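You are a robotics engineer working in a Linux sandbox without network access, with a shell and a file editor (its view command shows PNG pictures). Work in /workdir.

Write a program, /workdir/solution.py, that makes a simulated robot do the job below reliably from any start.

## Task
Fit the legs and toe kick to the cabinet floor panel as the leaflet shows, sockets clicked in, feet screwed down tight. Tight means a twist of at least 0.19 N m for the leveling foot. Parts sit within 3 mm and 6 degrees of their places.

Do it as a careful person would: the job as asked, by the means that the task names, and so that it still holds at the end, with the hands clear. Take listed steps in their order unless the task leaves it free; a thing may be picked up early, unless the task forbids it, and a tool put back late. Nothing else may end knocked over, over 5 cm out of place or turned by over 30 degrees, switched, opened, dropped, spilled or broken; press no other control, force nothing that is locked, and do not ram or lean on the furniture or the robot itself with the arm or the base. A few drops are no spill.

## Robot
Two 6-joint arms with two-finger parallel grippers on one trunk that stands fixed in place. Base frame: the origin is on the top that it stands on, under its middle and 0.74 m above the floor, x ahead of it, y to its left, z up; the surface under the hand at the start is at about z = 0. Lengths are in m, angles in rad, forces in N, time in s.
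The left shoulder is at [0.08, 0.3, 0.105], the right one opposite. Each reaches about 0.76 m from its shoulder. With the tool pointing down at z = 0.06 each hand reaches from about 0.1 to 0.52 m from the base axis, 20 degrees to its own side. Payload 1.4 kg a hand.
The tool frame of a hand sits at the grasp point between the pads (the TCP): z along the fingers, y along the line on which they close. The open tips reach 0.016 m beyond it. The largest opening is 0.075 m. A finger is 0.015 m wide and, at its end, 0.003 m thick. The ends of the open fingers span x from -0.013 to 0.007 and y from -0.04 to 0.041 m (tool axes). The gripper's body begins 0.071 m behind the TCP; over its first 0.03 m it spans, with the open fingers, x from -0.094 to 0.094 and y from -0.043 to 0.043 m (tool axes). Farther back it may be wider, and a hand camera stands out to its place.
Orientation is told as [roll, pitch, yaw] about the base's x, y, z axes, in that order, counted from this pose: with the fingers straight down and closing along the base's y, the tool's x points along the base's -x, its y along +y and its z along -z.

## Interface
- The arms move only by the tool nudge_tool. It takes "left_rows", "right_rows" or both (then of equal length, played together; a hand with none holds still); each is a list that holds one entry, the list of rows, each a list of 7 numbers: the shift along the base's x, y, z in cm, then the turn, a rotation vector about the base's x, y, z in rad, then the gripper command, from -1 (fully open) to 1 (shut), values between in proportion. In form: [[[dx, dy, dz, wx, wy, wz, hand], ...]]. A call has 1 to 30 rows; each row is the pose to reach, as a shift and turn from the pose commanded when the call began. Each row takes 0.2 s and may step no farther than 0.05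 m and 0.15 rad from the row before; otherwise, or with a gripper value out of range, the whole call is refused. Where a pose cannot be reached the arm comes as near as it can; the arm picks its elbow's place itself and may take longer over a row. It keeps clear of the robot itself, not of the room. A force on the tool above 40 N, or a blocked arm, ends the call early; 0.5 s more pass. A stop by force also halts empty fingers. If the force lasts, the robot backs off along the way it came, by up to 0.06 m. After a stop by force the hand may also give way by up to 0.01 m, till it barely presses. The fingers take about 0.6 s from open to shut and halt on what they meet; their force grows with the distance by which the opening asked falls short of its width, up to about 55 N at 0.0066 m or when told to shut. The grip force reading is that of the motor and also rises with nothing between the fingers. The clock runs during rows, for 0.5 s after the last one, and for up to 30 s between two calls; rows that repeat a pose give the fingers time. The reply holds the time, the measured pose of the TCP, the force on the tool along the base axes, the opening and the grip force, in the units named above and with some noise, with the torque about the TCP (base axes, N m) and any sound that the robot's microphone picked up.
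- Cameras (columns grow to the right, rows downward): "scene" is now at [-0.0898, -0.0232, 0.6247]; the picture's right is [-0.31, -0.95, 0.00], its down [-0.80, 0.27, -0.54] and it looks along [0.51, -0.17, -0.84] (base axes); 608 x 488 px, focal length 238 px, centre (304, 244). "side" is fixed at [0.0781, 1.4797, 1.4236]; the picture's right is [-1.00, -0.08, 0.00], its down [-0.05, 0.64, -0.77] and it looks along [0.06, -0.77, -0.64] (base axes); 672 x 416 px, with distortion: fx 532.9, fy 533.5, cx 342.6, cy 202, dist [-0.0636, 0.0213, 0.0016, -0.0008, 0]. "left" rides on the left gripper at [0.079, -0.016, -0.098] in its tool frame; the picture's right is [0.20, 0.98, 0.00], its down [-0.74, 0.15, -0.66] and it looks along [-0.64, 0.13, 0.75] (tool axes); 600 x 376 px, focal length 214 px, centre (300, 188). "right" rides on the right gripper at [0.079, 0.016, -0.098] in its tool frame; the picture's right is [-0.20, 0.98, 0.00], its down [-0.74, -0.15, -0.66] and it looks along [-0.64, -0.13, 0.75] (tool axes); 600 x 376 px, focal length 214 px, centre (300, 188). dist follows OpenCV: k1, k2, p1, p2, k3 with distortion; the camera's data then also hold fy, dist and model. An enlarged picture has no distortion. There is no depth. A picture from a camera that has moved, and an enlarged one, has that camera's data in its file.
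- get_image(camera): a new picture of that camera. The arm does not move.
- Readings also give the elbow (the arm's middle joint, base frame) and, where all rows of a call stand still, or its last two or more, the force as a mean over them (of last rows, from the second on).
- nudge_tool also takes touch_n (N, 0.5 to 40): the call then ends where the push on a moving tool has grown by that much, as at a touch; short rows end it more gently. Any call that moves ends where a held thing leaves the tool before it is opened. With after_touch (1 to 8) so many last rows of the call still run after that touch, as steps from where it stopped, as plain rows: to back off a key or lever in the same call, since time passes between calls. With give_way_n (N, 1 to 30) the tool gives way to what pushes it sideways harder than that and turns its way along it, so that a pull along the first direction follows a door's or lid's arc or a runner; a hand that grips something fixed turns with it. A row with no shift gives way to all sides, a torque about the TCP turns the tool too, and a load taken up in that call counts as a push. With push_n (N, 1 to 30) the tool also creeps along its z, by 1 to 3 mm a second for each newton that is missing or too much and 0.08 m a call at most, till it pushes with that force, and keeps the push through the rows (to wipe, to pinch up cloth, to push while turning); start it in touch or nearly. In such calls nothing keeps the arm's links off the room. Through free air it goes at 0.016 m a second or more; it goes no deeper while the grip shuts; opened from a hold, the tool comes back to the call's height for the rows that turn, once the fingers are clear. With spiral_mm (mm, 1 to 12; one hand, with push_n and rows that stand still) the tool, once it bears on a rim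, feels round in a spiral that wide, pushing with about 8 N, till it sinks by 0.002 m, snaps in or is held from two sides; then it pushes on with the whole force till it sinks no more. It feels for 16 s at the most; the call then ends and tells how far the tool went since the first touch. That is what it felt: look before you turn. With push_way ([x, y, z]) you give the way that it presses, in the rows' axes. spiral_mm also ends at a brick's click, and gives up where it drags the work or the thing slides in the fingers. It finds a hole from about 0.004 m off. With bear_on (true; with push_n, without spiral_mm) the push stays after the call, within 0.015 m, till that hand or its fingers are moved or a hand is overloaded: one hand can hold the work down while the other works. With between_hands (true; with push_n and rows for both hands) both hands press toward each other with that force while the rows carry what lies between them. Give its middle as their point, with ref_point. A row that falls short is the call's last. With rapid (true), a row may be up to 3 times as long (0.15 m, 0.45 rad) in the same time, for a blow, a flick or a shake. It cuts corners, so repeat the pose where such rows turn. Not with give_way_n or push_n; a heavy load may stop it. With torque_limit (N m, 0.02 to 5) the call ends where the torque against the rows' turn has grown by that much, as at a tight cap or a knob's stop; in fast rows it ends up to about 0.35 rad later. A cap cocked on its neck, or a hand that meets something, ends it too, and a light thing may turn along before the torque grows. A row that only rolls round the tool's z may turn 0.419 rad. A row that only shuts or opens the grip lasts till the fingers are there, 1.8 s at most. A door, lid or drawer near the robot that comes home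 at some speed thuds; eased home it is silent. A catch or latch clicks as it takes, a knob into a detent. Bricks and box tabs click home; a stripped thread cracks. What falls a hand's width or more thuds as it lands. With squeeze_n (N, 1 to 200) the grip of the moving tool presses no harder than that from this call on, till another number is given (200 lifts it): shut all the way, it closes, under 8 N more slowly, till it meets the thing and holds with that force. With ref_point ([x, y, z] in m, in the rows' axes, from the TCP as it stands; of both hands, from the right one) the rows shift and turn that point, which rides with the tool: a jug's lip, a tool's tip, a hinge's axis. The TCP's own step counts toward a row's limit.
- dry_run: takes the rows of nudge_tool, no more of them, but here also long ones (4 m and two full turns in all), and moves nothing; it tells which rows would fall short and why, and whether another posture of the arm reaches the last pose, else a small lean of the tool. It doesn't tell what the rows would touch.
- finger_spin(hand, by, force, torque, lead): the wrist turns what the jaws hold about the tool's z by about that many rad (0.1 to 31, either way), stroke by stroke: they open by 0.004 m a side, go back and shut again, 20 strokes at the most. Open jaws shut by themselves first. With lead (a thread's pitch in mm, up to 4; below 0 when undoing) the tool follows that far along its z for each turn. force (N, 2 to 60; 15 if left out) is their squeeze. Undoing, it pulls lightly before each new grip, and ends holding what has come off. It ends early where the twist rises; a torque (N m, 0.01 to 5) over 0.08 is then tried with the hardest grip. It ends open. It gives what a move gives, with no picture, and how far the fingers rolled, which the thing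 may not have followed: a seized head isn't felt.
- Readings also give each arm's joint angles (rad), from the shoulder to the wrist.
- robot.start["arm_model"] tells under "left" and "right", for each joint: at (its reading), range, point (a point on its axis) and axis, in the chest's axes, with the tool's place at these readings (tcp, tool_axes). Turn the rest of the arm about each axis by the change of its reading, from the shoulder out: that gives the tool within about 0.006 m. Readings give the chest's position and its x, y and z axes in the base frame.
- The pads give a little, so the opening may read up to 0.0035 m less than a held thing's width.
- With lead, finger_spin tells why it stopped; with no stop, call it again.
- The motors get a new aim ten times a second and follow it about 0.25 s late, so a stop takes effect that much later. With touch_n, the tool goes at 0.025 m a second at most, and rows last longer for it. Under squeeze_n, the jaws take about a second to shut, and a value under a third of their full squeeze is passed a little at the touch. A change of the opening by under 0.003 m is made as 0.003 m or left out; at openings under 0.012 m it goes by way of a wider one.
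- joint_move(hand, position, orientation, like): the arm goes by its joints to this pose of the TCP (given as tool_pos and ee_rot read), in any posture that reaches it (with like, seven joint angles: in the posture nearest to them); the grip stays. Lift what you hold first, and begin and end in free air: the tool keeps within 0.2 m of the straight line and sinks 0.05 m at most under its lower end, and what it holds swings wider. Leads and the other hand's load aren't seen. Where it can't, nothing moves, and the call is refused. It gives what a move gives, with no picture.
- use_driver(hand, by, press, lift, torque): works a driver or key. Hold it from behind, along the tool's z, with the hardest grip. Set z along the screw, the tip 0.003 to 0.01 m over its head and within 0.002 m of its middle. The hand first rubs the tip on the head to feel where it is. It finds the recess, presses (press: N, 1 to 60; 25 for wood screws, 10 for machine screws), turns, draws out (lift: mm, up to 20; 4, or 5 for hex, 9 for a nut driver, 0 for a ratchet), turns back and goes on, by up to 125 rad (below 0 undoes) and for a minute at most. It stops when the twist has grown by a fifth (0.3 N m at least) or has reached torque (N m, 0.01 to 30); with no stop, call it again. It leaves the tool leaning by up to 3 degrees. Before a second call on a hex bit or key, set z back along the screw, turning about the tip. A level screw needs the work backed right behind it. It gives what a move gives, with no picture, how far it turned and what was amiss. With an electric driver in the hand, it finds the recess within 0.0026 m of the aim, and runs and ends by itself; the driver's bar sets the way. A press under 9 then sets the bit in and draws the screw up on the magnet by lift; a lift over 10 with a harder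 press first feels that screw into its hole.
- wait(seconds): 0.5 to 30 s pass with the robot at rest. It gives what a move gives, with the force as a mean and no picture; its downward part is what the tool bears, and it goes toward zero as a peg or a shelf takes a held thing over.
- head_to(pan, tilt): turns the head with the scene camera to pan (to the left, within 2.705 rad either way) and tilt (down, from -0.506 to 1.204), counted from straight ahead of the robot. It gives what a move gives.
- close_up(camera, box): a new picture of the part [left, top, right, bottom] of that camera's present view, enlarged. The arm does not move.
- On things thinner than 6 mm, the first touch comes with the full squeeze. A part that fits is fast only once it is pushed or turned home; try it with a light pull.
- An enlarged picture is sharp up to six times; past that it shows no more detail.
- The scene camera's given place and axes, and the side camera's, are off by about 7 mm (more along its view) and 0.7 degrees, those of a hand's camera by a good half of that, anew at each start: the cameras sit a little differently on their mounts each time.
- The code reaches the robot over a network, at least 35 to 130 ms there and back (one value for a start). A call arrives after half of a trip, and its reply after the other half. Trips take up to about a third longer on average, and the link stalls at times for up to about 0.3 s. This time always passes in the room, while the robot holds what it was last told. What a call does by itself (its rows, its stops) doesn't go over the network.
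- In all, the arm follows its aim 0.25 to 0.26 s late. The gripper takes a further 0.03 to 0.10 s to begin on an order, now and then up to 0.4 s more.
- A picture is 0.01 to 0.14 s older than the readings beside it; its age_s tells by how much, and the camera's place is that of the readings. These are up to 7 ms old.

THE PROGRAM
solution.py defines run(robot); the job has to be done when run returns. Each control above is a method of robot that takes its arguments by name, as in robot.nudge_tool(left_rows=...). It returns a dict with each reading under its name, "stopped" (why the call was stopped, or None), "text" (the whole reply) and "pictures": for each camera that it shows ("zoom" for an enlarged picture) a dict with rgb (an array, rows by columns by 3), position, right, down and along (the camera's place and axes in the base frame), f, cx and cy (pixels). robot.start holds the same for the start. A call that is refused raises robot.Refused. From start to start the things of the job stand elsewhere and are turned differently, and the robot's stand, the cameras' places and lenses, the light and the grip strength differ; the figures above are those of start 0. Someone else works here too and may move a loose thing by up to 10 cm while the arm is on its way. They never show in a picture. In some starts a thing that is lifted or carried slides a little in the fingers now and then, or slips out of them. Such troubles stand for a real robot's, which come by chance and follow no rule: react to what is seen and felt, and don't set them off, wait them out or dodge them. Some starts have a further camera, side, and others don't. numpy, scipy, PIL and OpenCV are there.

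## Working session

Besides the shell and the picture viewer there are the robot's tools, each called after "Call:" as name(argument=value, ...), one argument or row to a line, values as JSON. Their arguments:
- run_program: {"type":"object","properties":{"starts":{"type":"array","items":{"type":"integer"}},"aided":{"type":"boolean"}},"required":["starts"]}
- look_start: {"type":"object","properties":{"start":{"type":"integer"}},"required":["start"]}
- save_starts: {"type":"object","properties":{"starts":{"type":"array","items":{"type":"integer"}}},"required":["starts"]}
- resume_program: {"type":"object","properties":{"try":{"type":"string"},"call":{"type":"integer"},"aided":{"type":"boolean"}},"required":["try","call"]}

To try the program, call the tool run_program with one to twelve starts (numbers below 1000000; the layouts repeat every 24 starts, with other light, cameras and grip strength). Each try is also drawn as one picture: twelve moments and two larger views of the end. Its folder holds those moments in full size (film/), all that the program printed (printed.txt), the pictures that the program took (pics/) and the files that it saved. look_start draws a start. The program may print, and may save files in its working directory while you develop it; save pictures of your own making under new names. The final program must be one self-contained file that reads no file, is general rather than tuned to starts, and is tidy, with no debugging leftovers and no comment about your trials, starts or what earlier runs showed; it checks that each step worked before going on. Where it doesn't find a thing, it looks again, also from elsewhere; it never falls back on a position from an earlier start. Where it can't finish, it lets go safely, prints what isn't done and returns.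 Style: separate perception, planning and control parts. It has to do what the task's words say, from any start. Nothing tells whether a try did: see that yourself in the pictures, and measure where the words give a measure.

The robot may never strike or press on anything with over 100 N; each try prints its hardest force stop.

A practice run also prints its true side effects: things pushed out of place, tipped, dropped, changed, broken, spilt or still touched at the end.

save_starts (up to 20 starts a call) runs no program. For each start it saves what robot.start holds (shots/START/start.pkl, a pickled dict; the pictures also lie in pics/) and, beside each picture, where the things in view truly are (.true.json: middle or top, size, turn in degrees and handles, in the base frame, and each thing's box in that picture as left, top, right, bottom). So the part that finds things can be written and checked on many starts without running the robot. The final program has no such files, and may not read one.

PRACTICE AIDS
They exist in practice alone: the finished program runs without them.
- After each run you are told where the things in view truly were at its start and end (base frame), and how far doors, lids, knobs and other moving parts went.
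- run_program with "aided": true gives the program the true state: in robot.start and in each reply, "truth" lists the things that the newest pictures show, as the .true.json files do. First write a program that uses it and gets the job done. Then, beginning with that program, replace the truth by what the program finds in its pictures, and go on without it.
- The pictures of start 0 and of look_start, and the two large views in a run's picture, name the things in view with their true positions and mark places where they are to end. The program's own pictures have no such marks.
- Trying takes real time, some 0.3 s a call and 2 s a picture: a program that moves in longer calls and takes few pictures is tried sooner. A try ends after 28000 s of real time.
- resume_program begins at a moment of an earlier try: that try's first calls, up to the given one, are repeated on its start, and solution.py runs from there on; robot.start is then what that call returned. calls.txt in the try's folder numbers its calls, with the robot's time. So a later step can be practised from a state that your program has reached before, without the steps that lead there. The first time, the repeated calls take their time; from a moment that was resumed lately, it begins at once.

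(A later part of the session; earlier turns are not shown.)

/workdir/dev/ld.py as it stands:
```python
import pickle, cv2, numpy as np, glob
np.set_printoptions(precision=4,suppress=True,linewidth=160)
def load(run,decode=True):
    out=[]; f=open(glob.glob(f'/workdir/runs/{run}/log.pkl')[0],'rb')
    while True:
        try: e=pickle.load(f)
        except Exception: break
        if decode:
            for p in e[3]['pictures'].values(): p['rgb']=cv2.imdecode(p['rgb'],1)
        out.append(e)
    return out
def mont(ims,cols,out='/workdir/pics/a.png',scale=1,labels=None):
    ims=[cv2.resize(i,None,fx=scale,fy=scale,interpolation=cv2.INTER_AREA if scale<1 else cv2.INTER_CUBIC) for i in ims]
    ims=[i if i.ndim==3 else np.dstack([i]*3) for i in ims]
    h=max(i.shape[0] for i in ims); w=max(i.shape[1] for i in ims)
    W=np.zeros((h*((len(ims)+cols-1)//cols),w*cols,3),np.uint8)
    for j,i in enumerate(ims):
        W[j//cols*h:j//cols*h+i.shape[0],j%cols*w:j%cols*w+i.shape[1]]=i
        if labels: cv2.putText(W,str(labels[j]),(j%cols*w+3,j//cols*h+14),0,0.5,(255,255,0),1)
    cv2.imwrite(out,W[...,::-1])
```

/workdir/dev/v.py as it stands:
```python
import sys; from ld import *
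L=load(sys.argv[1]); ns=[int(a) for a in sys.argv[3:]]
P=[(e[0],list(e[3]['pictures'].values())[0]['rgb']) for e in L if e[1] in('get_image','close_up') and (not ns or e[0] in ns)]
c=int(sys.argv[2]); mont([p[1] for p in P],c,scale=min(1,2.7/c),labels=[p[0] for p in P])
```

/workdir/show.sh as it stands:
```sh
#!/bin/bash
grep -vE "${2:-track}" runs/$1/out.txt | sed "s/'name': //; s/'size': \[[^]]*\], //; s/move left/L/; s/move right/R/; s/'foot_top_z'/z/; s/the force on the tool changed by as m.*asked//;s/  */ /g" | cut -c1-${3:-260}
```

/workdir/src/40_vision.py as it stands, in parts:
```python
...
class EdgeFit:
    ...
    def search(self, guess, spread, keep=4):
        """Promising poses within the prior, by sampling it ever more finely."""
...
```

```bash
cd /workdir; ./show.sh 053_start137 | sed -n '/checkpoint 242/,/checkpoint 407/p' | grep -v "^\[[0-9]* [0-9]*s\] *[LR] " | cut -c1-230 | head -120
```

```text
[242 632s] checkpoint 242 []
[242 632s] CARRY left kick board clip [ 0.39 0.26 -0. ] [ 0.36 -0.04 0.02] True 8.432859028127258 [ 26.1 6.99 -148.02]
[247 642s] spin kick board clip 0.0 [0.94 0. ]
[250 647s] pick miss [ 0.68 0.25 -0.55 0.55 -4.52 6.15] [ 0.06 0.26 4.71 -3.78 -4.31 0.5 ]
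[251 649s] gripped 0.0478 0.049
[260 667s] MOVED floor panel 0.9 [ 2.67 0.57 0.02 -1.02 -1.28 4.27]
[262 672s] at [-0.75 -0.1 -1.69 -0.93 -1.16 0.24]
[263 674s] at [-2.17 -0.67 -2.93 -0.86 4.59 -0.86]
[264 683s] at [-3.06 1.51 -2.95 2.18 6.45 9.4 ]
[266 689s] true None
[266 689s] true None
[268 693s] pushed 12 [ 0.23 2.41 20.73 -0.11 -36.78 -2.79] 
[270 695s] at [ 0.7 3.6 -2.49 -31.58 4.06 1.2 ]
[278 710s] at [ 0.39 0.31 -1.52 -1.8 -2.42 -0.77]
[279 712s] at [-0.34 0.37 -2.67 -0.13 4.18 0.05]
[280 721s] at [-2.25 2.35 -2.98 -1.42 5.93 10.91]
[282 728s] true None
[282 728s] true None
[284 732s] pushed 12 [ 1.54 1.54 20.56 -1.63 -42.6 -0.18] 
[286 734s] at [ 0.9 2.29 -2.44 -39.56 6.2 8.2 ]
[289 753s] true None
[289 753s] true None
[291 757s] pushed 20 [ 0.81 1.45 21.27 1.87 -41.83 -2.99] 
[293 759s] at [ 0.88 2.79 -2.1 -31.89 3.9 8.7 ]
[294 770s] at [-1.34 0.71 -2.88 -4.67 10.67 7.42]
[303 790s] at [-0.73 1.21 -1.46 3.03 -0.3 0.38]
[304 793s] at [-0.96 1.62 -2.84 -1.6 2.94 1.78]
[305 803s] at [-1.46 0.61 -2.79 1.92 5.79 0.24]
[307 809s] true None
[307 809s] true None
[309 813s] pushed 12 [ 1.19 1.66 20.85 8.09 -42.79 -6.91] 
[311 815s] at [ 1.08 2.15 -2.32 -33.86 5.43 6.44]
[314 835s] true None
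[314 835s] true None
[316 839s] pushed 20 [ 1.81 1.32 20.93 0.15 -54.21 -2.77] 
[318 841s] at [ 1.23 2.02 -2.41 -44.5 3.48 19.2 ]
[319 853s] at [ -0.66 -0.27 -3.42 -13.52 0.5 12.03]
[328 875s] at [ 1.49 -0.39 1.63 -6.53 -4.09 -1.75]
[329 878s] at [-1.73 0.29 -2.77 -8.4 14.59 -0.55]
[330 890s] at [ -0.73 -0.32 -7.23 -10.41 27.75 1.78]
[332 898s] true None
[332 898s] true None
[334 902s] pushed 12 [ -1.05 -3.73 19.85 -19.95 -2.4 -9.62] 
[336 905s] at [ 0.94 -0.84 -3.34 -28.73 3.47 2.44]
[339 923s] true None
[339 923s] true None
[341 928s] pushed 20 [ -0.08 -3.06 20.48 -20.13 2.92 -8.56] 
[343 930s] at [ 0.65 -1.2 -3.03 -17.96 2.22 -5.67]
[344 941s] at [ -1.27 -1.19 -6.78 -19.67 35.34 0.28]
[353 962s] at [-1.49 0.57 -0.55 -5.55 -2.57 0.44]
[354 964s] at [-2.44 1.06 -3.32 -2.82 7.12 2.53]
[355 974s] at [-1.95 -1.41 -4.97 3.76 16.9 -8.77]
[357 980s] true None
[357 980s] true None
[359 984s] pushed 12 [ -0.92 -3.05 21.78 -13.01 -8.53 -13.03] 
[361 986s] at [ 0.71 -0.33 -1.67 -14.72 -6.68 -10.05]
[361 986s] at [ 0.71 -0.33 -1.67 -14.72 -6.68 -10.05]
[364 990s] SETBACK the kick board clip doesn't go in 
[365 991s] checkpoint 365 []
[374 1010s] CARRY left kick board clip [0.32 0.44 0. ] [ 0.36 -0.04 0.02] True 6.551346018566109 [ 27.82 4.91 -157.8 ]
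[377 1013s] SETBACK the kick board clip is not where it was 
[377 1013s] checkpoint 377 []
[377 1013s] CARRY left kick board clip [ 0.39 0.16 -0. ] [ 0.36 -0.04 0.02] True 10.276901789446447 [ -5.24 -29.69 -19.54]
[380 1017s] seat kick board clip None
[381 1017s] spin kick board clip 0.0 [0.4 0. ]
[384 1021s] seat kick board clip None
[385 1023s] pick miss [ 0.34 -0.27 1.03 -4.47 -5.44 -1.18] [ 0.66 -0.13 5.44 -4.88 -4.85 -1.59]
[386 1025s] gripped 0.047 0.049
[395 1044s] try kick board clip None
[397 1050s] at [-1.01 -0.11 -1.37 6.1 2.07 -0.17]
[398 1052s] at [-1.09 0.5 -1.65 6.11 2.06 -0.16]
[399 1063s] at [ -0.9 1.14 -12.46 9.58 8.75 9.49]
[401 1071s] true None
[401 1071s] true None
[403 1075s] pushed 12 [ 0.93 -0.3 -0.74 -1.57 -3.4 5.95] 
[406 1079s] seat kick board clip None
[407 1080s] spin kick board clip 0.0 [0.65 0. ]
[407 1080s] FITTED kick board clip [-0.28 -0.51 -0.59 -1.12 7.2 23.25]
[407 1080s] checkpoint 407 []
```

View /workdir/runs/053_start137/film.png

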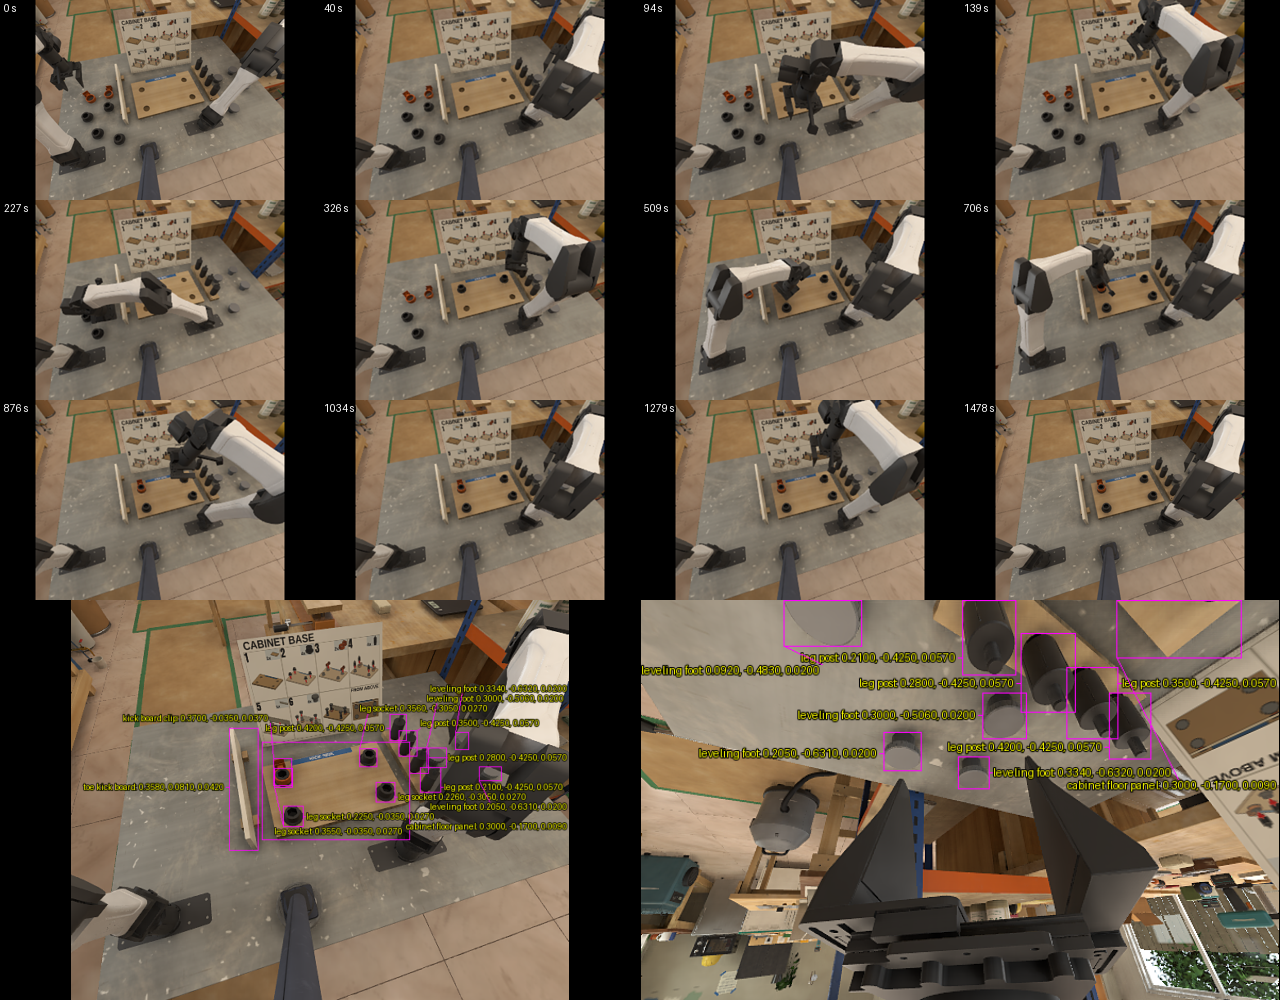

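```bash
cd /workdir/dev; sed -n '366,380p' ../runs/053_start137/calls.txt | cut -c1-150; python v.py 053_start137 3 259 260 269 270 368 369 370 376 377 >/dev/null
```

```text
366 653.0 s nudge_tool
367 654.2 s nudge_tool
368 657.2 s nudge_tool
369 657.2 s get_image
370 657.4 s close_up
371 660.5 s nudge_tool
372 663.5 s nudge_tool
373 664.6 s nudge_tool
374 666.2 s nudge_tool
375 667.9 s nudge_tool
376 667.9 s get_image
377 668.2 s close_up
378 671.5 s nudge_tool
379 672.6 s nudge_tool
380 672.7 s get_image
```

View /workdir/pics/a.png

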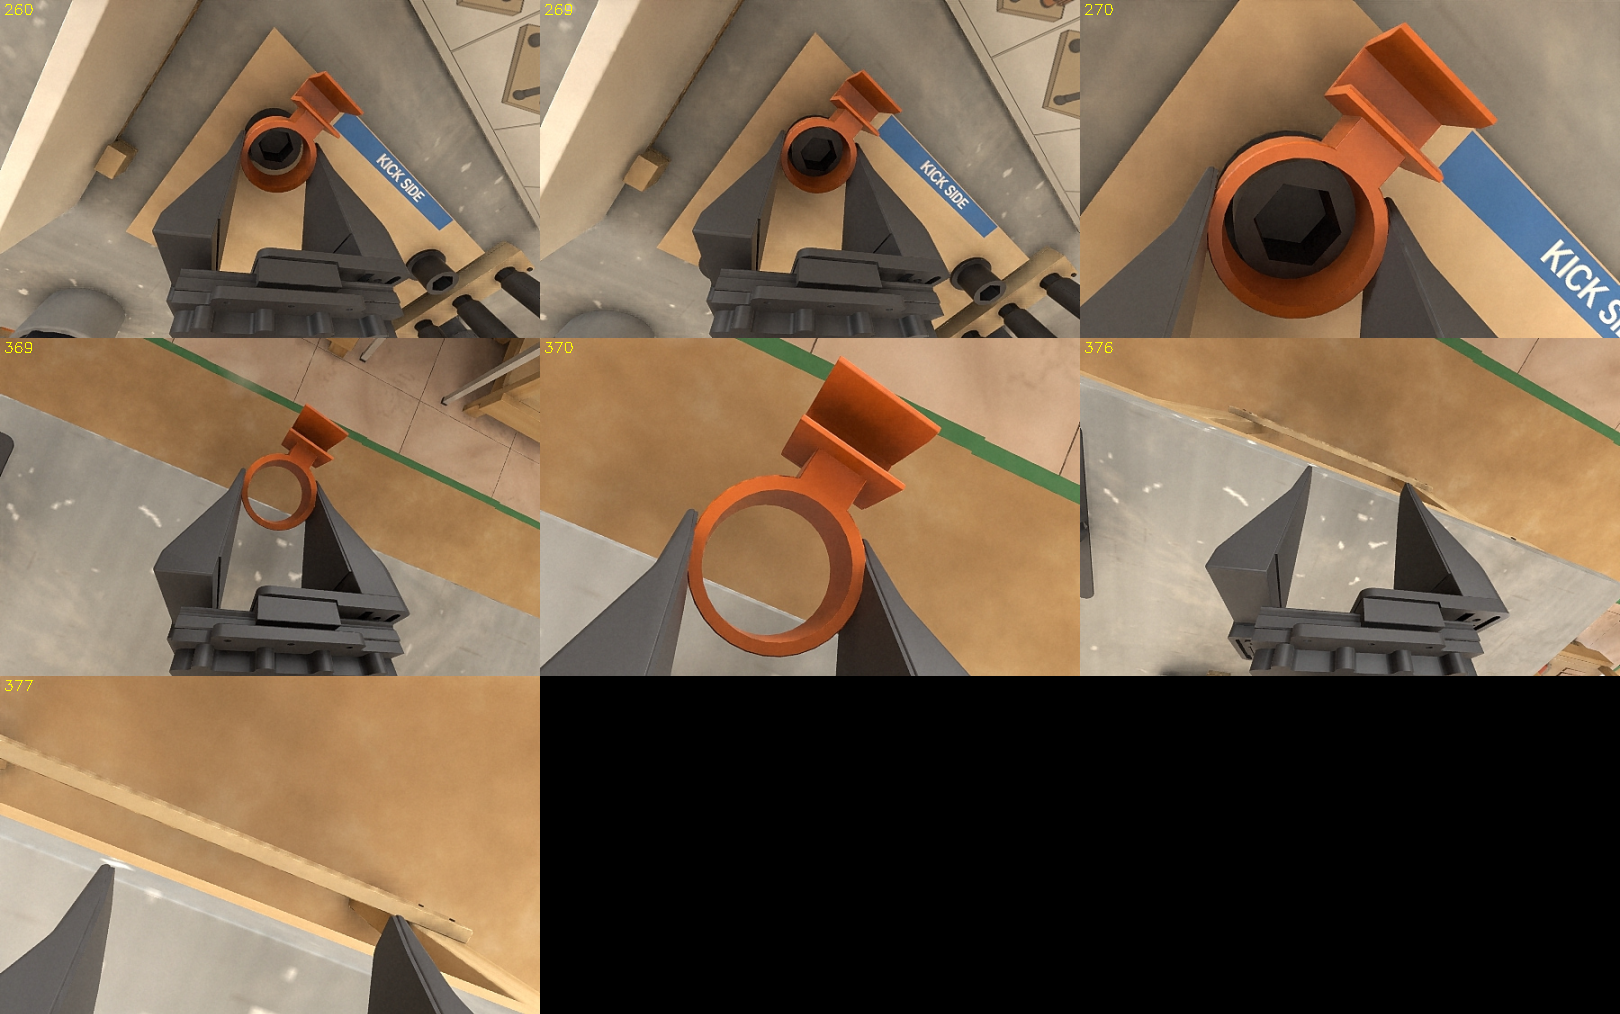

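```bash
cd /workdir/dev; cat > st2.py <<'E'
import re,glob,sys,collections,numpy as np
rows=collections.defaultdict(list)
for f in sorted(glob.glob('../runs/04[4-9]_*/out.txt')+glob.glob('../runs/05*_*/out.txt')):
    kind=None; ats=[]; seq=[]
    for l in open(f):
        m=re.search(r'CARRY (\w+) (.*?) \[',l)
        if m:
            kind=m[2]; seq=[]; hand=m[1]; lean=re.findall(r'\[([^\]]*)\]',l)[-1]
        m=re.search(r'\] +at \[(.*?)\]',l)
        if m: seq.append(('at',np.array(m[1].split(),float)))
        m=re.search(r'pushed (\d+) \[(.*?)\](.*)',l)
        if m: seq.append(('push',int(m[1]),np.array(m[2].split(),float),m[3]))
        if ('FITTED' in l or "doesn't go in" in l) and seq:
            rows[kind].append((f.split('/')[2],hand,lean,seq)); seq=[]
for kind in sys.argv[1:]:
  for k,v in rows.items():
    if kind in k:
        print(k,len(v))
        simple=0
        for run,hand,lean,seq in v:
            s=' '.join('%.1f'%-e[1][2] if e[0]=='at' else 'P%d:%.0f%s'%(e[1],e[2][2],'*' if 'snap' in e[3] else '') for e in seq)
            n=sum(e[0]=='push' for e in seq); na=sum(e[0]=='at' for e in seq)
            if n==1 and na<=3:
                simple+=1; continue
            print('  ',run,hand,np.round(np.array(lean.split(),float)).astype(int),s)
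        print('simple',simple)
        last=[-[e for e in seq if e[0]=='at'][-1][1][2] for *_,seq in v if sum(e[0]=='push' for e in seq)==1]
        print('sunk before the single good push',np.round(np.sort(last)[:25],1))
E
python st2.py clip post foot board | cut -c1-250
```

```text
kick board clip 117
   046_start1040 left [ -2 -10 -20] 1.1 2.6 2.9 P12:21 2.3 P20:21 2.6 2.8 1.4 2.4 2.9 P12:20 3.2 P20:-3
   049_start101 right [ 0  0 10] 0.9 1.1 1.0 1.0 1.0 1.2 1.1 1.1 0.9 1.3 5.3 P12:-1
   049_start108 right [  0   0 -20] 0.2 0.7 1.0 1.0 1.3 1.7 6.9 P12:0
   050_start115 right [  0   0 -20] 0.8 1.1 1.5 1.5 1.0 1.4 1.9 1.9 0.8 6.7 6.7 P12:-0
   050_start116 right [-26   7 148] 2.4 3.2 3.1 P12:20 2.9 P20:20 3.0 2.7 2.1 3.4 3.3 P12:20 2.6 1.8 2.8 3.2 P12:20 2.9 1.4 3.2 3.5 P12:20 2.8 1.6 3.3 3.7 P12:22 0.9
   050_start118 right [ 0  0 10] 0.7 1.1 1.4 1.4 0.7 1.9 2.0 2.0 0.5 1.9 2.0 2.0 -1.3 1.6 8.3 P12:-1
   052_start125 right [0 0 0] -0.3 0.8 1.1 1.1 1.2 1.4 1.3 1.3 1.1 1.5 8.2 P12:-0
   052_start131 left [  2 -10  20] 0.7 0.5 0.3 0.3 0.7 0.8 8.0 P12:-0
   053_start137 left [  26    7 -148] 1.7 2.9 3.0 P12:21 2.5 1.5 2.7 3.0 P12:21 2.4 P20:21 2.1 2.9 1.5 2.8 2.8 P12:21 2.3 P20:21 2.4 3.4 -1.6 2.8 7.2 P12:20 3.3 P20:20 3.0 6.8 0.6 3.3 5.0 P12:22 1.7 1.7
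simple 108
sunk before the single good push [2.5 4.5 4.7 5.  5.1 5.2 5.2 5.3 5.3 5.5 5.5 5.6 5.7 5.7 6.  6.1 6.1 6.1
 6.2 6.3 6.3 6.6 6.6 6.6 6.6]
leg post 228
   046_start1081 right [ -3 -20 -20] 0.8 0.9 0.9 0.9 3.8 10.4 10.4 P12:0
simple 227
sunk before the single good push [3.  4.4 4.9 4.9 4.9 5.  5.  5.  5.  5.1 5.1 5.1 5.2 5.2 5.2 5.3 5.3 5.3
 5.3 5.4 5.4 5.4 5.4 5.5 5.5]
leveling foot 224
   046_start1050 right [-24 -24 -88] -0.1 0.3 0.6 0.6 7.7 7.7 7.7 P7:0
   046_start1091 right [ 0 30  0] -1.2 -0.3 -0.0 -0.0 -1.3 -0.1 0.2 0.2 -1.1 0.2 0.4 0.4 -1.1 0.2 0.4 0.4 -1.1 0.1 0.5 0.5
   046_start1091 right [ 0 30  0] -1.4 -0.2 0.2 0.2 -1.5 -0.1 0.1 0.1 -1.3 0.1 0.2 0.2 -1.5 -0.2 0.3 0.3 -1.0 0.2 0.4 0.4
   046_start1091 right [ 0 30  0] -1.6 -0.3 0.0 0.0 -1.3 -0.2 0.2 0.2 -1.1 -0.2 0.1 0.1 -1.6 -0.3 0.1 0.1 -1.4 0.2 -0.0 -0.0
   046_start1099 right [  0 -20   0] 0.2 1.3 1.2 1.2 7.8 7.8 7.8 P7:-0
   049_start107 right [-16 -27 -59] -1.0 0.9 0.9 0.9 6.1 6.1 6.1 P7:1
   049_start107 right [ 0 30  0] -3.5 -2.5 -2.5 -2.5 -4.0 -2.9 -2.8 -2.8 -1.8 -0.9 -0.8 -0.8 -1.3 -0.0 0.8 0.8 -1.9 -1.2 -0.9 -0.9
   049_start109 right [ -9 -19 -49] -0.3 0.6 0.5 0.5 7.5 7.5 7.5 P7:0
   049_start109 right [-21 -25 -78] -0.3 0.2 0.7 0.7 7.2 7.2 7.2 P7:0
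   049_start110 right [  3 -20  20] -0.5 0.5 0.3 0.3 -0.7 0.4 -0.0 -0.0 4.8 4.8 4.8 P7:1
   050_start114 right [-24 -24 -88] -0.3 -0.1 0.4 0.4 7.5 7.5 7.5 P7:0
   050_start119 right [-12 -17 -69] -0.5 0.8 0.2 0.2 6.2 6.2 6.2 P7:0
   050_start119 right [ -2 -20 -10] -0.2 0.7 0.2 0.2 6.2 6.2 6.2 P7:0
   050_start120 right [-16 -27 -59] 0.8 1.7 1.2 1.2 0.5 1.3 1.3 1.3 0.6 1.6 1.1 1.1 0.6 1.6 1.1 1.1 -0.1 0.8 13.3 P7:-1
   050_start121 right [ -34  -16 -126] -0.8 0.8 0.8 0.8 -0.8 0.6 0.8 0.8 -1.2 0.7 0.7 0.7 -0.9 0.9 1.1 1.1 6.8 6.8 6.8 P7:0
   050_start123 right [ -5 -30 -20] -1.1 0.2 0.4 0.4 -1.2 0.4 0.9 0.9 5.8 5.8 5.8 P7:1
   052_start120 right [ -3 -30 -10] -0.2 0.3 0.2 0.2 -0.5 0.2 0.6 0.6 -0.1 0.4 11.2 P7:0
   052_start126 right [  3 -30  10] -1.1 -0.6 -0.6 -0.6 8.2 8.2 8.2 P7:1
   052_start127 right [  9  19 -49] -0.5 0.3 0.6 0.6 8.2 8.2 8.2 P7:1
   052_start128 right [ -24   -9 -138] -0.7 1.0 0.0 0.0 6.9 6.9 6.9 P7:1
   052_start129 right [ -19  -13 -109] 0.4 1.2 1.2 1.2 8.6 8.6 8.6 P7:-1
   052_start131 right [ 10 -39  29] 0.3 2.4 2.5 P7:14 -0.4 -0.1 2.8 2.1 2.1 4.8 14.4 14.4 P7:-1
   052_start131 right [ 0 30  0] -2.4 -1.3 -1.6 -1.6 -2.5 -1.4 -1.4 -1.4 -2.3 -1.1 -1.1 -1.1 -1.9 -1.3 -1.0 -1.0 -2.2 -1.3 6.2 P7:2
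   053_start133 right [-21 -25 -78] 1.2 1.5 1.4 1.4 5.1 5.1 5.1 P7:-1
   053_start135 right [  0 -20   0] -0.1 0.7 0.5 0.5 6.6 6.6 6.6 P7:-0
   053_start136 right [-16 -16 -89] 0.4 2.0 1.4 1.4 6.5 6.5 6.5 P7:0
   053_start136 right [ -7 -19 -40] 0.6 1.9 1.5 1.5 1.0 1.7 10.0 P7:-1
   053_start138 right [ -2 -20 -10] 0.1 0.9 0.7 0.7 -0.3 0.5 0.6 0.6 8.2 8.2 8.2 P7:-0
simple 196
sunk before the single good push [4.8 5.  5.1 5.3 5.4 5.4 5.5 5.5 5.6 5.7 5.8 6.  6.1 6.1 6.1 6.1 6.1 6.2
 6.2 6.2 6.2 6.2 6.2 6.3 6.3]
kick board clip 117
   046_start1040 left [ -2 -10 -20] 1.1 2.6 2.9 P12:21 2.3 P20:21 2.6 2.8 1.4 2.4 2.9 P12:20 3.2 P20:-3
   049_start101 right [ 0  0 10] 0.9 1.1 1.0 1.0 1.0 1.2 1.1 1.1 0.9 1.3 5.3 P12:-1
   049_start108 right [  0   0 -20] 0.2 0.7 1.0 1.0 1.3 1.7 6.9 P12:0
   050_start115 right [  0   0 -20] 0.8 1.1 1.5 1.5 1.0 1.4 1.9 1.9 0.8 6.7 6.7 P12:-0
   050_start116 right [-26   7 148] 2.4 3.2 3.1 P12:20 2.9 P20:20 3.0 2.7 2.1 3.4 3.3 P12:20 2.6 1.8 2.8 3.2 P12:20 2.9 1.4 3.2 3.5 P12:20 2.8 1.6 3.3 3.7 P12:22 0.9
   050_start118 right [ 0  0 10] 0.7 1.1 1.4 1.4 0.7 1.9 2.0 2.0 0.5 1.9 2.0 2.0 -1.3 1.6 8.3 P12:-1
   052_start125 right [0 0 0] -0.3 0.8 1.1 1.1 1.2 1.4 1.3 1.3 1.1 1.5 8.2 P12:-0
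   052_start131 left [  2 -10  20] 0.7 0.5 0.3 0.3 0.7 0.8 8.0 P12:-0
   053_start137 left [  26    7 -148] 1.7 2.9 3.0 P12:21 2.5 1.5 2.7 3.0 P12:21 2.4 P20:21 2.1 2.9 1.5 2.8 2.8 P12:21 2.3 P20:21 2.4 3.4 -1.6 2.8 7.2 P12:20 3.3 P20:20 3.0 6.8 0.6 3.3 5.0 P12:22 1.7 1.7
simple 108
sunk before the single good push [2.5 4.5 4.7 5.  5.1 5.2 5.2 5.3 5.3 5.5 5.5 5.6 5.7 5.7 6.  6.1 6.1 6.1
 6.2 6.3 6.3 6.6 6.6 6.6 6.6]
toe kick board 78
   049_start104 right [-16 -16 -89] 5.7 5.7 5.7 P8:10 15.8 P12:-4
   049_start105 right [-16 -16 -89] 6.2 6.2 6.2 P8:10 15.7 P12:-3
   049_start106 right [ 16 -16  89] 3.7 6.2 6.2 P8:20 5.7 P12:-4
   052_start128 right [ 16 -16  89] 6.8 6.8 6.8 P8:10 15.2 P12:-2
   053_start135 right [-16  16  89] 4.2 12.4 12.4 P8:10 17.1 P12:-5
simple 73
sunk before the single good push [5.  5.1 5.2 5.4 5.5 5.6 5.7 5.7 5.8 5.8 6.  6.1 6.1 6.2 6.2 6.7 6.8 6.8
 6.9 6.9 6.9 7.  7.  7.  7. ]
```

```bash
cd /workdir; cat dev/hooks.py; cat dev/ck.py; cat dev/ed.py; cat build.sh
```

```text
# ---------------- dev hooks ----------------
import pickle, time
class DEVS: out=None; truth=[]; n=0; draw=None; t0=time.time(); log=None
class Logged:
    def __init__(s,robot):
        s.r=robot; s.start=robot.start; s.Refused=robot.Refused; DEVS.t0=time.time()
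        DEVS.log=open('log.pkl','wb'); DEVS.out=open('out.txt','w'); s.dump('start',{},robot.start,0)
        np.set_printoptions(precision=2,suppress=True,linewidth=190)
    def dump(s,name,kw,r,dt):
        d=dict(r); d['pictures']={c:{k:(v if k!='rgb' else cv2.imencode('.jpg',v,[1,97,cv2.IMWRITE_JPEG_SAMPLING_FACTOR,cv2.IMWRITE_JPEG_SAMPLING_FACTOR_444])[1]) for k,v in p.items()} for c,p in (r.get('pictures') or {}).items()}
        if r.get('truth'): DEVS.truth=r['truth']
        pickle.dump((DEVS.n,name,kw,d,dt),DEVS.log); DEVS.log.flush()
    def __getattr__(s,name):
        if name.startswith('__') or name=='r': raise AttributeError(name)
        def f(**kw):
            t=time.time(); DEVS.n+=1; r=getattr(s.r,name)(**kw); s.dump(name,kw,r,time.time()-t); return r
        return f
def note(*a): print("[%d %.0fs]"%(DEVS.n,time.time()-DEVS.t0),*a,file=DEVS.out,flush=True)
NAMES={'floor panel':('base floor','cabinet floor panel')}
def truth_of(kind,frame):
    c=apply(frame,kind.shape.middle)[0]
    ts=[t for t in DEVS.truth if t['name'] in NAMES.get(kind.name,(kind.name,))]
    if not ts: return ''
    t=min(ts,key=lambda t:length(np.array(t['centre'])-c))
    return 'err %s yaw %.1f tilt %s/%.1f'%(np.round(1e3*(c-t['centre']),1),wrapped(heading(frame)/DEG-90-t['yaw'],min(180,kind.period/DEG)),t.get('tilt'),lean(frame)/DEG)
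def note_fit(tag,view,thing,m,extra,frame=None):
    if m is None: return note('   ',tag,thing.kind.name,None)
    W=view.camera@m.frame
    if tag!='try' or m.quality>0.35: note('   ',tag,thing.kind.name,'q %.2f n %d s %.1f'%(m.quality,m.count,m.surprise),'d %.2f'%length(m.frame[:3,3]),np.round(1e3*W[:3,3]).astype(int),extra,truth_of(thing.kind,W))
    if DEVS.draw: DEVS.draw(tag,view,thing,m,extra)
def note_scene(scene):
    note('missing',[t.kind.name for t in scene.missing()])
def note_move(arm,opt):
    r=arm.reply; h=arm.hand
    note('  move',h,'t %.1f'%r['t'],'tool',np.round(1e3*arm.model.frame[:3,3],1),'lead',np.round(1e3*(arm.aim-arm.model.angles)).astype(int),'F',r[h+'_contact_force'],'T',r[h+'_ft_torque'],'w',r[h+'_width'],opt or '',('STOP '+r['stopped'][11:75]) if r['stopped'] else '',*[l for l in r['text'].split('\n') if not l.startswith(('left','right','chest','head','t:','stopped','truth'))])
POST_STAND,BOARD_STAND=STANDS[POST],STANDS[BOARD]
def _names():
    g=globals(); d={id(v):k for k,v in g.items() if isinstance(v,(type,Kind,Shape)) and getattr(v,'__module__',None)==Kind.__module__}
    return d
def checkpoint(job,**more):
    names=_names()
    class P(pickle.Pickler):
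        def persistent_id(s,o):
            if isinstance(o,Logged): return 'ROBOT'
            if isinstance(o,Picture): return 'PICTURE'
            return names.get(id(o))
    with open('ck_%d.pkl'%DEVS.n,'wb') as f: P(f).dump((job,more,DEVS.n,job.arms['left'].robot.start['pictures']['left']['f']))
    note('checkpoint',DEVS.n,list(more))
def restore(robot,run,n):
    start=pickle.load(open('/workdir/runs/%s/log.pkl'%run,'rb'))[3]
    for p in start['pictures'].values(): p['rgb']=cv2.imdecode(p['rgb'],1)
    class R:
        def __getattr__(s,k): return start if k=='start' else getattr(robot,k)
    lg=Logged(R())
    class U(pickle.Unpickler):
        def persistent_load(s,k): return lg if k=='ROBOT' else Picture.of(start['pictures']['right']) if k=='PICTURE' else globals()[k]
    job,more,DEVS.n,_=U(open('/workdir/runs/%s/ck_%d.pkl'%(run,n),'rb')).load()
    return job,more
def wrench(arm):
    h=arm.hand; W=np.r_[arm.reply[h+'_contact_force'],arm.reply[h+'_ft_torque']]
    tool,axes,joints=arm.chain.frames(arm.model.angles); J=np.c_[np.cross(axes,tool[:3,3]-joints),axes]
    return J@W
def true_near(kind,p):
    ts=[t for t in DEVS.truth if t['name'] in NAMES.get(kind.name,(kind.name,))]
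    return min(ts,key=lambda t:length(np.array(t['centre'])-p)) if ts else None
def refresh(job):
    old=job.seats; job.seats=leaflet_seats()
    for a,b in zip(old,job.seats): b.part,b.done,b.unchecked_by=a.part,a.done,getattr(a,'unchecked_by',None)
def go_on(robot,run,n):
    job,more=restore(robot,run,n); refresh(job)
    for seat in job.seats:
        if not seat.done:
            if not job.persist(lambda: job.complete(seat)): break
    job.persist(job.withdraw,4); print([s.kind.name for s in job.seats if not s.done])
# offline access to a checkpoint:  from ck import *; job=ck('035_start9',268)
import sys,glob,json,pickle,os,builtins,__main__
from ld import *
exec(''.join(open(f).read() for f in sorted(glob.glob('/workdir/src/*.py'))+['/workdir/dev/hooks.py']))
def ck(run,n):
    cwd=os.getcwd(); os.chdir('/tmp')
    class R: Refused=KeyboardInterrupt
    job,more=restore(R(),run,n); os.chdir(cwd); DEVS.out=sys.stdout; return job
def why(space,tools,rise):
    flat=tools.reshape(-1,4,4); P=space.arm.postures(raised(flat,np.array([[0],[.5],[1]])*rise))
    sl=space.arm.chain.slack(P); g=space.clearances(P.reshape(-1,6)).reshape(3,len(flat),-1)
    return P,sl,g
class Done(BaseException): pass
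def replay(run,n,upto,draw=None,patch=None):
    """runs the job from checkpoint n on the logged replies"""
    L={e[0]:e for e in load(run,False) if n<e[0]<=upto}
    class R:
        Refused=KeyboardInterrupt
        def __getattr__(s,k):
            def f(**kw):
                while DEVS.n in L and L[DEVS.n][1]!=k and k in('get_image','close_up'): 
                    e=L[DEVS.n]; [a.take(e[3]) for a in job.arms.values() if e[1]=='nudge_tool']; DEVS.n+=1
                if DEVS.n not in L: raise Done
                if L[DEVS.n][1]!=k:
                    DEVS.n-=1; j=max(i for i in L if i<=DEVS.n and L[i][1]=='nudge_tool'); return L[j][3] if k!='dry_run' else {'text':''}
                d=dict(L[DEVS.n][3]); d['pictures']={c:dict(p,rgb=cv2.imdecode(p['rgb'],1)) for c,p in d['pictures'].items()}; return d
            return f
    os.chdir('/tmp'); job,more=restore(R(),run,n); DEVS.out=sys.stdout; DEVS.draw=draw
    try:
        for seat in job.seats:
            if not seat.done: job.complete(seat)
    except Done: pass
    return job
def overlay(view,shape,frame,thing=None,scale=2,crop=True):
    fit=view.fit(shape,thing); e=fit.edges(frame,10**4); px=view.picture.pixels(apply(frame,e[:,:3])); ag=view.picture.agreement(frame[None],e,1.0)[0]
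    im=cv2.resize((255*(view.picture.rgb/255)**.55).astype(np.uint8),None,fx=scale,fy=scale,interpolation=cv2.INTER_CUBIC)
    for p,a in zip(px,ag): cv2.circle(im,tuple(np.round(((p+.5)*scale-.5)*16).astype(int)),20,(0,255,0) if a>.4 else (255,0,0),-1,cv2.LINE_AA,4)
    if crop and len(px):
        lo=np.maximum((px.min(0)-20)*scale,0).astype(int); hi=((px.max(0)+20)*scale).astype(int); im=im[lo[1]:hi[1],lo[0]:hi[0]]
    return im
def rep(f,*pairs):
    import glob
    p=glob.glob('/workdir/src/%s*'%f)[0] if not f.startswith('/') else f; s=open(p).read()
    for a,b in zip(pairs[::2],pairs[1::2]):
        assert s.count(a)==1,(s.count(a),a)
        s=s.replace(a,b)
    open(p,'w').write(s)
def cut(f,start,end,new):
    import glob
    p=glob.glob('/workdir/src/%s*'%f)[0]; s=open(p).read()
    assert s.count(start)==1,(s.count(start),start)
    a=s.index(start); b=s.index(end,a+1) if end else len(s)
    open(p,'w').write(s[:a]+new+s[b:])
#!/bin/bash
# ./build.sh [final]
cd /workdir
if [ "$1" = final ]; then cat src/*.py | grep -v '#DEV' > solution.py; else cat src/*.py dev/hooks.py $1 > solution.py; fi
python -c "import ast;ast.parse(open('solution.py').read())" && wc -l solution.py
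```

```bash
cd /workdir; ./show.sh 053_start141 | sed -n '/CARRY right toe/,/checkpoint 490/p' | cut -c1-200 | head -100
```

```text
[377 853s] CARRY right toe kick board [0.37 0.08 0. ] [ 0.41 -0.17 0.03] True 6.516926751911981 [ 23.51 -23.51 87.75]
[378 855s] R t 627.5 tool [ 184.7 -450.5 195.6] lead [772 45 96 38 1 268] F [2.8, 1.2, -0.1] T [0.01, 0.13, -0.1] w 0.06 
[379 858s] L t 632.1 tool [350.9 192. 210.6] lead [-1463 -140 16 267 -89 1299] F [0.5, 1.6, 1.3] T [-0.02, 0.2, -0.02] w 0.075 
[382 861s] L t 634.5 tool [279.3 124.5 162.3] lead [-222 -179 71 -122 68 -946] F [-2.7, 4.9, -4.5] T [-0.04, -0.07, -0.07] w 0.075 
[385 866s] L t 638.9 tool [191.2 458.4 200.5] lead [1684 321 -94 -127 8 -354] F [1.9, 0.9, 2.7] T [0.17, 0.03, -0.02] w 0.075 
[386 869s] R t 643.0 tool [403.2 12.3 187.5] lead [-1576 -870 846 129 -231 -922] F [-1.9, -3.5, 0.3] T [-0.03, 0.11, 0.14] w 0.0361 
[387 870s] R t 644.3 tool [365.1 76. 110.6] lead [-200 -181 20 30 -119 70] F [-3.2, -7.9, -2.7] T [0.01, 0.12, -0.01] w 0.0361 
[390 874s] R t 647.9 tool [365.5 80.8 87.4] lead [ -10 17 -113 99 -12 -5] F [4.8, 7.7, 2.3] T [-0.11, 0.06, 0.04] w 0.0361 
[392 877s] R t 651.1 tool [367.1 79.8 63.1] lead [ 2 -1 -84 79 3 -4] F [1.3, 4.4, 2.1] T [-0.07, 0.03, -0.02] w 0.0361 
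[392 877s] pick miss [ 0.45 0.02 -0.1 -0.6 -5.79 -0.85] [-0.91 0.15 1.81 -2.35 4. -1.22]
[393 878s] R t 652.5 tool [367.1 79.6 63. ] lead [ -2 -2 10 -13 -3 -3] F [0.4, 0.6, 1.2] T [-0.03, -0.01, -0.01] w 0.0117 
[393 878s] gripped 0.0117 0.012
[394 880s] R t 653.9 tool [364.4 76.9 104.7] lead [ 1 -12 195 -202 4 -2] F [-3.5, -7.4, -5.6] T [0.11, -0.1, -0.04] w 0.0113 
[395 898s] R t 662.7 tool [332.2 59. 213.4] lead [ 75 214 52 -78 440 688] F [-4.8, -3.5, -8.5] T [0.01, -0.1, -0.08] w 0.0113 
[396 901s] R t 665.1 tool [ 393.4 -235.5 211.7] lead [ 596 366 -543 -83 16 1336] F [6.6, 3.0, 3.2] T [-0.04, 0.06, -0.08] w 0.0113 
[397 902s] R t 666.5 tool [ 418.3 -203.7 153.3] lead [ 80 -159 -59 109 337 82] F [-3.8, 1.1, -2.9] T [-0.08, 0.04, -0.13] w 0.0113 
[398 904s] R t 667.5 tool [ 411. -184.8 129.5] lead [-18 -71 8 -68 85 64] F [-0.9, -1.8, -0.7] T [-0.23, -0.08, -0.11] w 0.0113 
[401 918s] R t 671.3 tool [ 413.7 -179.8 123.3] lead [ 14 30 -66 85 6 12] F [6.4, 0.0, 8.1] T [-0.34, -0.02, -0.13] w 0.0113 
[402 928s] R t 674.5 tool [ 413.5 -179.1 123.5] lead [ 2 15 10 17 -21 -6] F [7.1, -0.4, 7.8] T [-0.31, -0.05, -0.18] w 0.0113 
[403 937s] R t 677.5 tool [ 413.2 -177.5 123.1] lead [ 5 10 30 15 -27 -9] F [6.5, -1.0, 9.7] T [-0.28, -0.06, -0.22] w 0.0113 
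[405 941s] MOVED toe kick board 0.35 [ -5.15 -7.34 -26.68 -90.44 86.91 -8.48]
[406 953s] R t 682.0 tool [ 408.8 -173.4 123. ] lead [ 37 82 -76 125 60 23] F [8.3, 1.1, 3.6] T [-0.25, -0.09, -0.36] w 0.0113 
[406 953s] at [ 4.94 3.82 -15.27 6. -11.03 6.13]
[406 953s] at [ 4.94 3.82 -15.27 6. -11.03 6.13]
[406 953s] at [ 4.94 3.82 -15.27 6. -11.03 6.13]
[407 958s] R t 683.4 tool [ 407.5 -172.7 121. ] lead [ 9 18 -24 103 -11 -5] F [5.1, -2.2, 12.3] T [-0.31, -0.11, -0.21] w 0.0113 
[408 964s] R t 685.6 tool [ 409.5 -174.8 120.7] lead [ 12 14 63 8 -18 -4] F [-1.6, 1.0, 9.3] T [0.05, -0.13, -0.2] w 0.0113 
[408 964s] true None
[408 964s] true None
[409 966s] R t 686.8 tool [ 409.5 -173.7 121.5] lead [ 0 48 40 35 68 -4] F [0.5, 0.3, 5.7] T [-0.11, -0.11, -0.2] w 0.0113 
[410 968s] R t 687.8 tool [ 411.6 -172.3 122.1] lead [ -1 5 44 3 29 -16] F [-5.0, -1.6, 2.1] T [0.06, -0.14, -0.03] w 0.0113 
[410 968s] pushed 8 [ 8.48 6.21 10.95 21.27 -17.92 -7.34] 
[412 972s] MOVED toe kick board 0.15 [ 9.37 -7.66 -0.76 -120.27 -107.2 -8.83]
[412 973s] at [ 17. -2.24 -16.41 -99.96 -125.69 -16.54]
[413 976s] R t 690.1 tool [ 408.9 -174.1 141.3] lead [ 9 23 87 -104 12 -6] F [-5.2, -0.2, -6.6] T [0.15, -0.13, -0.02] w 0.0113 
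[416 988s] R t 694.3 tool [ 391.8 -178.9 130.5] lead [ 67 -93 18 -157 136 106] F [3.6, -1.0, 2.1] T [0.06, 0.03, -0.06] w 0.0113 
[417 992s] R t 697.5 tool [ 398.3 -183.6 136.1] lead [ 13 -19 47 -20 -21 1] F [4.9, -0.4, 0.8] T [-0.01, 0.12, -0.05] w 0.0113 
[418 996s] R t 700.7 tool [ 401. -182.8 139.8] lead [ -1 -12 23 -12 -26 -6] F [3.1, -0.5, -0.3] T [-0.09, 0.08, -0.01] w 0.0113 
[421 1002s] R t 704.6 tool [ 404.5 -182.5 133.8] lead [ 5 -10 -34 36 -9 7] F [8.7, -1.1, 2.4] T [0.08, 0.13, -0.03] w 0.0113 
[421 1002s] at [-1.33 3.75 -5.38 11.98 9.93 5.29]
[421 1002s] at [-1.33 3.75 -5.38 11.98 9.93 5.29]
[421 1002s] at [-1.33 3.75 -5.38 11.98 9.93 5.29]
[422 1005s] R t 706.0 tool [ 404.7 -182. 123.1] lead [ 2 -3 -51 49 -1 4] F [3.7, -0.5, 7.4] T [-0.32, 0.14, -0.05] w 0.0113 
[423 1011s] R t 708.2 tool [ 404.6 -183.4 121.7] lead [ 1 5 15 -21 -10 -1] F [1.8, 0.6, 13.2] T [-0.06, 0.09, 0.04] w 0.0113 
[423 1011s] true None
[423 1011s] true None
[424 1014s] R t 709.4 tool [ 404.6 -182.3 122.6] lead [ 0 45 42 -18 98 -4] F [1.6, -0.8, 7.9] T [-0.1, 0.03, -0.02] w 0.0113 
[425 1016s] R t 710.4 tool [ 404.1 -179.8 122.8] lead [ -6 19 26 -18 41 -7] F [-0.3, -2.3, 3.4] T [0.1, 0.12, 0.09] w 0.0113 
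[425 1016s] pushed 8 [-0.34 7.3 10.84 21.82 -6.14 3.7 ] 
[426 1017s] MOVED toe kick board 0.83 [-1.23 6.97 0.53 77.1 14.56 8.92]
[427 1019s] at [ -2.13 13.91 -15.21 97.17 6.34 9.06]
[428 1037s] R t 716.7 tool [ 407.3 -188.8 120.3] lead [-17 8 49 -41 -97 -30] F [1.7, 0.7, 4.9] T [-0.09, 0.04, -0.15] w 0.0113 
[429 1041s] R t 718.1 tool [ 406. -186.9 120.6] lead [ 0 26 6 23 40 -11] F [4.4, -0.1, 5.0] T [-0.37, 0.2, -0.07] w 0.0113 
[430 1047s] R t 720.3 tool [ 406.7 -188.7 118.9] lead [ 2 1 13 -10 -42 -12] F [1.9, -0.3, 16.2] T [-0.13, 0.15, -0.09] w 0.0113 
[430 1047s] true None
[430 1047s] true None
[431 1050s] R t 721.5 tool [ 406.5 -187.4 120.2] lead [ 2 60 54 -1 91 -18] F [2.1, 0.4, 6.0] T [-0.16, 0.06, -0.12] w 0.0113 
[432 1053s] R t 722.5 tool [ 407. -188.6 120.5] lead [ 6 17 33 -15 17 -9] F [-4.7, 1.0, 0.4] T [-0.11, -0.02, -0.12] w 0.0113 
[432 1053s] pushed 12 [ 3.23 -3.95 6.99 -6.87 -7.45 -13.54] 
[434 1056s] at [ 1.54 3.12 -19.02 74.41 1.25 -17.13]
[435 1073s] R t 728.5 tool [ 406.3 -187.1 120.1] lead [-40 9 36 -24 -87 -52] F [-1.9, -0.7, 4.0] T [0.22, -0.09, -0.1] w 0.0113 
[435 1073s] at [ 0.87 -2.13 -20.95 -0.35 7.78 -15.67]
[436 1076s] R t 729.9 tool [ 404.2 -188.5 147.4] lead [ 10 12 142 -121 44 -10] F [-3.5, 0.1, -4.9] T [0.1, -0.06, -0.03] w 0.0113 
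[439 1083s] R t 733.7 tool [ 403.6 -183.1 149.2] lead [-36 -12 14 -14 -54 -15] F [2.2, 0.1, -0.1] T [-0.02, 0.08, 0.04] w 0.0113 
[440 1087s] R t 736.9 tool [ 403.8 -184.4 145.5] lead [ 1 -14 -5 -9 -17 1] F [4.7, 0.5, 0.3] T [-0.03, 0.12, 0.01] w 0.0113 
[441 1090s] R t 740.1 tool [ 405.1 -184.3 145.2] lead [ -1 -19 5 -15 -16 -3] F [4.1, 0.0, -0.2] T [-0.06, 0.1, 0.01] w 0.0113 
[444 1097s] R t 744.1 tool [ 406. -184.9 135.2] lead [ -2 -16 -44 30 -21 -3] F [5.9, -0.1, 0.7] T [0.01, 0.07, 0.0] w 0.0113 
[444 1097s] at [ 0.74 -0.72 -6.57 0.37 1.41 2.01]
[444 1097s] at [ 0.74 -0.72 -6.57 0.37 1.41 2.01]
[444 1097s] at [ 0.74 -0.72 -6.57 0.37 1.41 2.01]
[445 1101s] R t 745.5 tool [ 405.2 -183.6 123.5] lead [ 0 -3 -66 54 -5 -9] F [5.1, 0.9, 4.0] T [-0.14, 0.16, -0.07] w 0.0113 
[446 1108s] R t 747.7 tool [ 405.5 -184.7 122. ] lead [ 2 -10 18 -29 -14 -7] F [1.9, 0.6, 12.8] T [-0.02, 0.07, -0.12] w 0.0113 
[446 1108s] true None
[446 1108s] true None
[447 1111s] R t 748.9 tool [ 405.3 -183.7 122.7] lead [ 1 44 42 -7 54 -9] F [-2.0, -1.7, 3.5] T [0.1, -0.01, -0.1] w 0.0113 
[448 1113s] R t 749.9 tool [ 405.4 -183.4 122.9] lead [ 1 19 23 -12 19 -7] F [-5.1, -1.6, 0.5] T [0.1, -0.07, -0.03] w 0.0113 
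[448 1113s] pushed 8 [ 1.09 1.65 8.27 9.57 -8.28 -6.08] 
[450 1116s] at [ 1. 8.23 -18.18 68.51 -9.31 -11.07]
[451 1133s] R t 756.1 tool [ 406.5 -187.7 120.6] lead [-18 -10 47 -45 -70 -25] F [-4.4, -0.6, 0.9] T [0.16, -0.05, -0.22] w 0.0113 
[452 1137s] R t 757.5 tool [ 406.1 -187. 121. ] lead [ 5 28 5 23 28 -15] F [4.3, 0.4, 2.0] T [-0.16, 0.12, -0.17] w 0.0113 
[453 1143s] R t 759.7 tool [ 406.7 -188. 119.7] lead [ 3 -17 15 -21 -26 -16] F [2.8, 0.4, 13.7] T [0.01, 0.13, -0.13] w 0.0113 
[453 1143s] true None
[453 1143s] true None
[454 1147s] R t 760.9 tool [ 406.6 -187.2 120.5] lead [ 4 56 50 4 56 -18] F [3.9, -2.0, 7.3] T [0.25, -0.02, -0.09] w 0.0113 
[455 1149s] R t 761.9 tool [ 406.9 -188.1 120.9] lead [ 7 18 22 -3 11 -14] F [-4.0, 0.1, 0.2] T [-0.04, -0.05, -0.19] w 0.0113 
[455 1149s] pushed 12 [ 3. -3.15 5.06 -1.54 -7.31 -19.88] 
[457 1152s] at [ 1.82 2.65 -21.68 47.21 -5.73 -22.82]
[458 1168s] R t 767.9 tool [ 406.6 -187.4 120.6] lead [-23 -4 30 -25 -52 -36] F [-0.5, 0.2, 4.8] T [0.09, 0.04, -0.18] w 0.0113 
[458 1168s] at [ 1.21 -1.15 -23.09 0.83 5.67 -18.42]
[459 1171s] R t 769.3 tool [ 404.9 -187.7 151.3] lead [ 7 3 170 -137 31 -17] F [-5.1, -0.6, -6.8] T [0.09, -0.03, 0.02] w 0.0113 
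[462 1176s] R t 773.1 tool [ 405.6 -185.9 150.5] lead [-21 -12 0 -2 -35 -4] F [4.3, 0.4, 0.8] T [-0.04, 0.09, -0.06] w 0.0113 
[465 1182s] R t 777.2 tool [ 405.3 -181.4 136.7] lead [-19 -22 -47 34 -29 -17] F [-1.8, -1.2, -3.1] T [0.0, 0.0, 0.01] w 0.0113 
[465 1182s] at [-0.57 3.56 -6.77 3.58 2.63 5.25]
[465 1182s] at [-0.57 3.56 -6.77 3.58 2.63 5.25]
[465 1182s] at [-0.57 3.56 -6.77 3.58 2.63 5.25]
[466 1185s] R t 778.6 tool [ 404.5 -182.8 123.6] lead [ 0 1 -77 55 -4 -5] F [5.7, 0.9, 4.0] T [-0.15, 0.12, -0.03] w 0.0113 
[467 1191s] R t 780.8 tool [ 404.9 -184. 122.6] lead [ -1 -12 16 -28 -9 -8] F [-3.1, 0.1, 9.2] T [0.05, -0.01, -0.03] w 0.0113 
[467 1191s] true None
[467 1191s] true None
[468 1194s] R t 782.0 tool [ 404.9 -183.7 122.9] lead [ -2 43 38 -11 27 -8] F [-5.3, -1.2, 2.7] T [0.13, -0.14, 0.02] w 0.0113 
```

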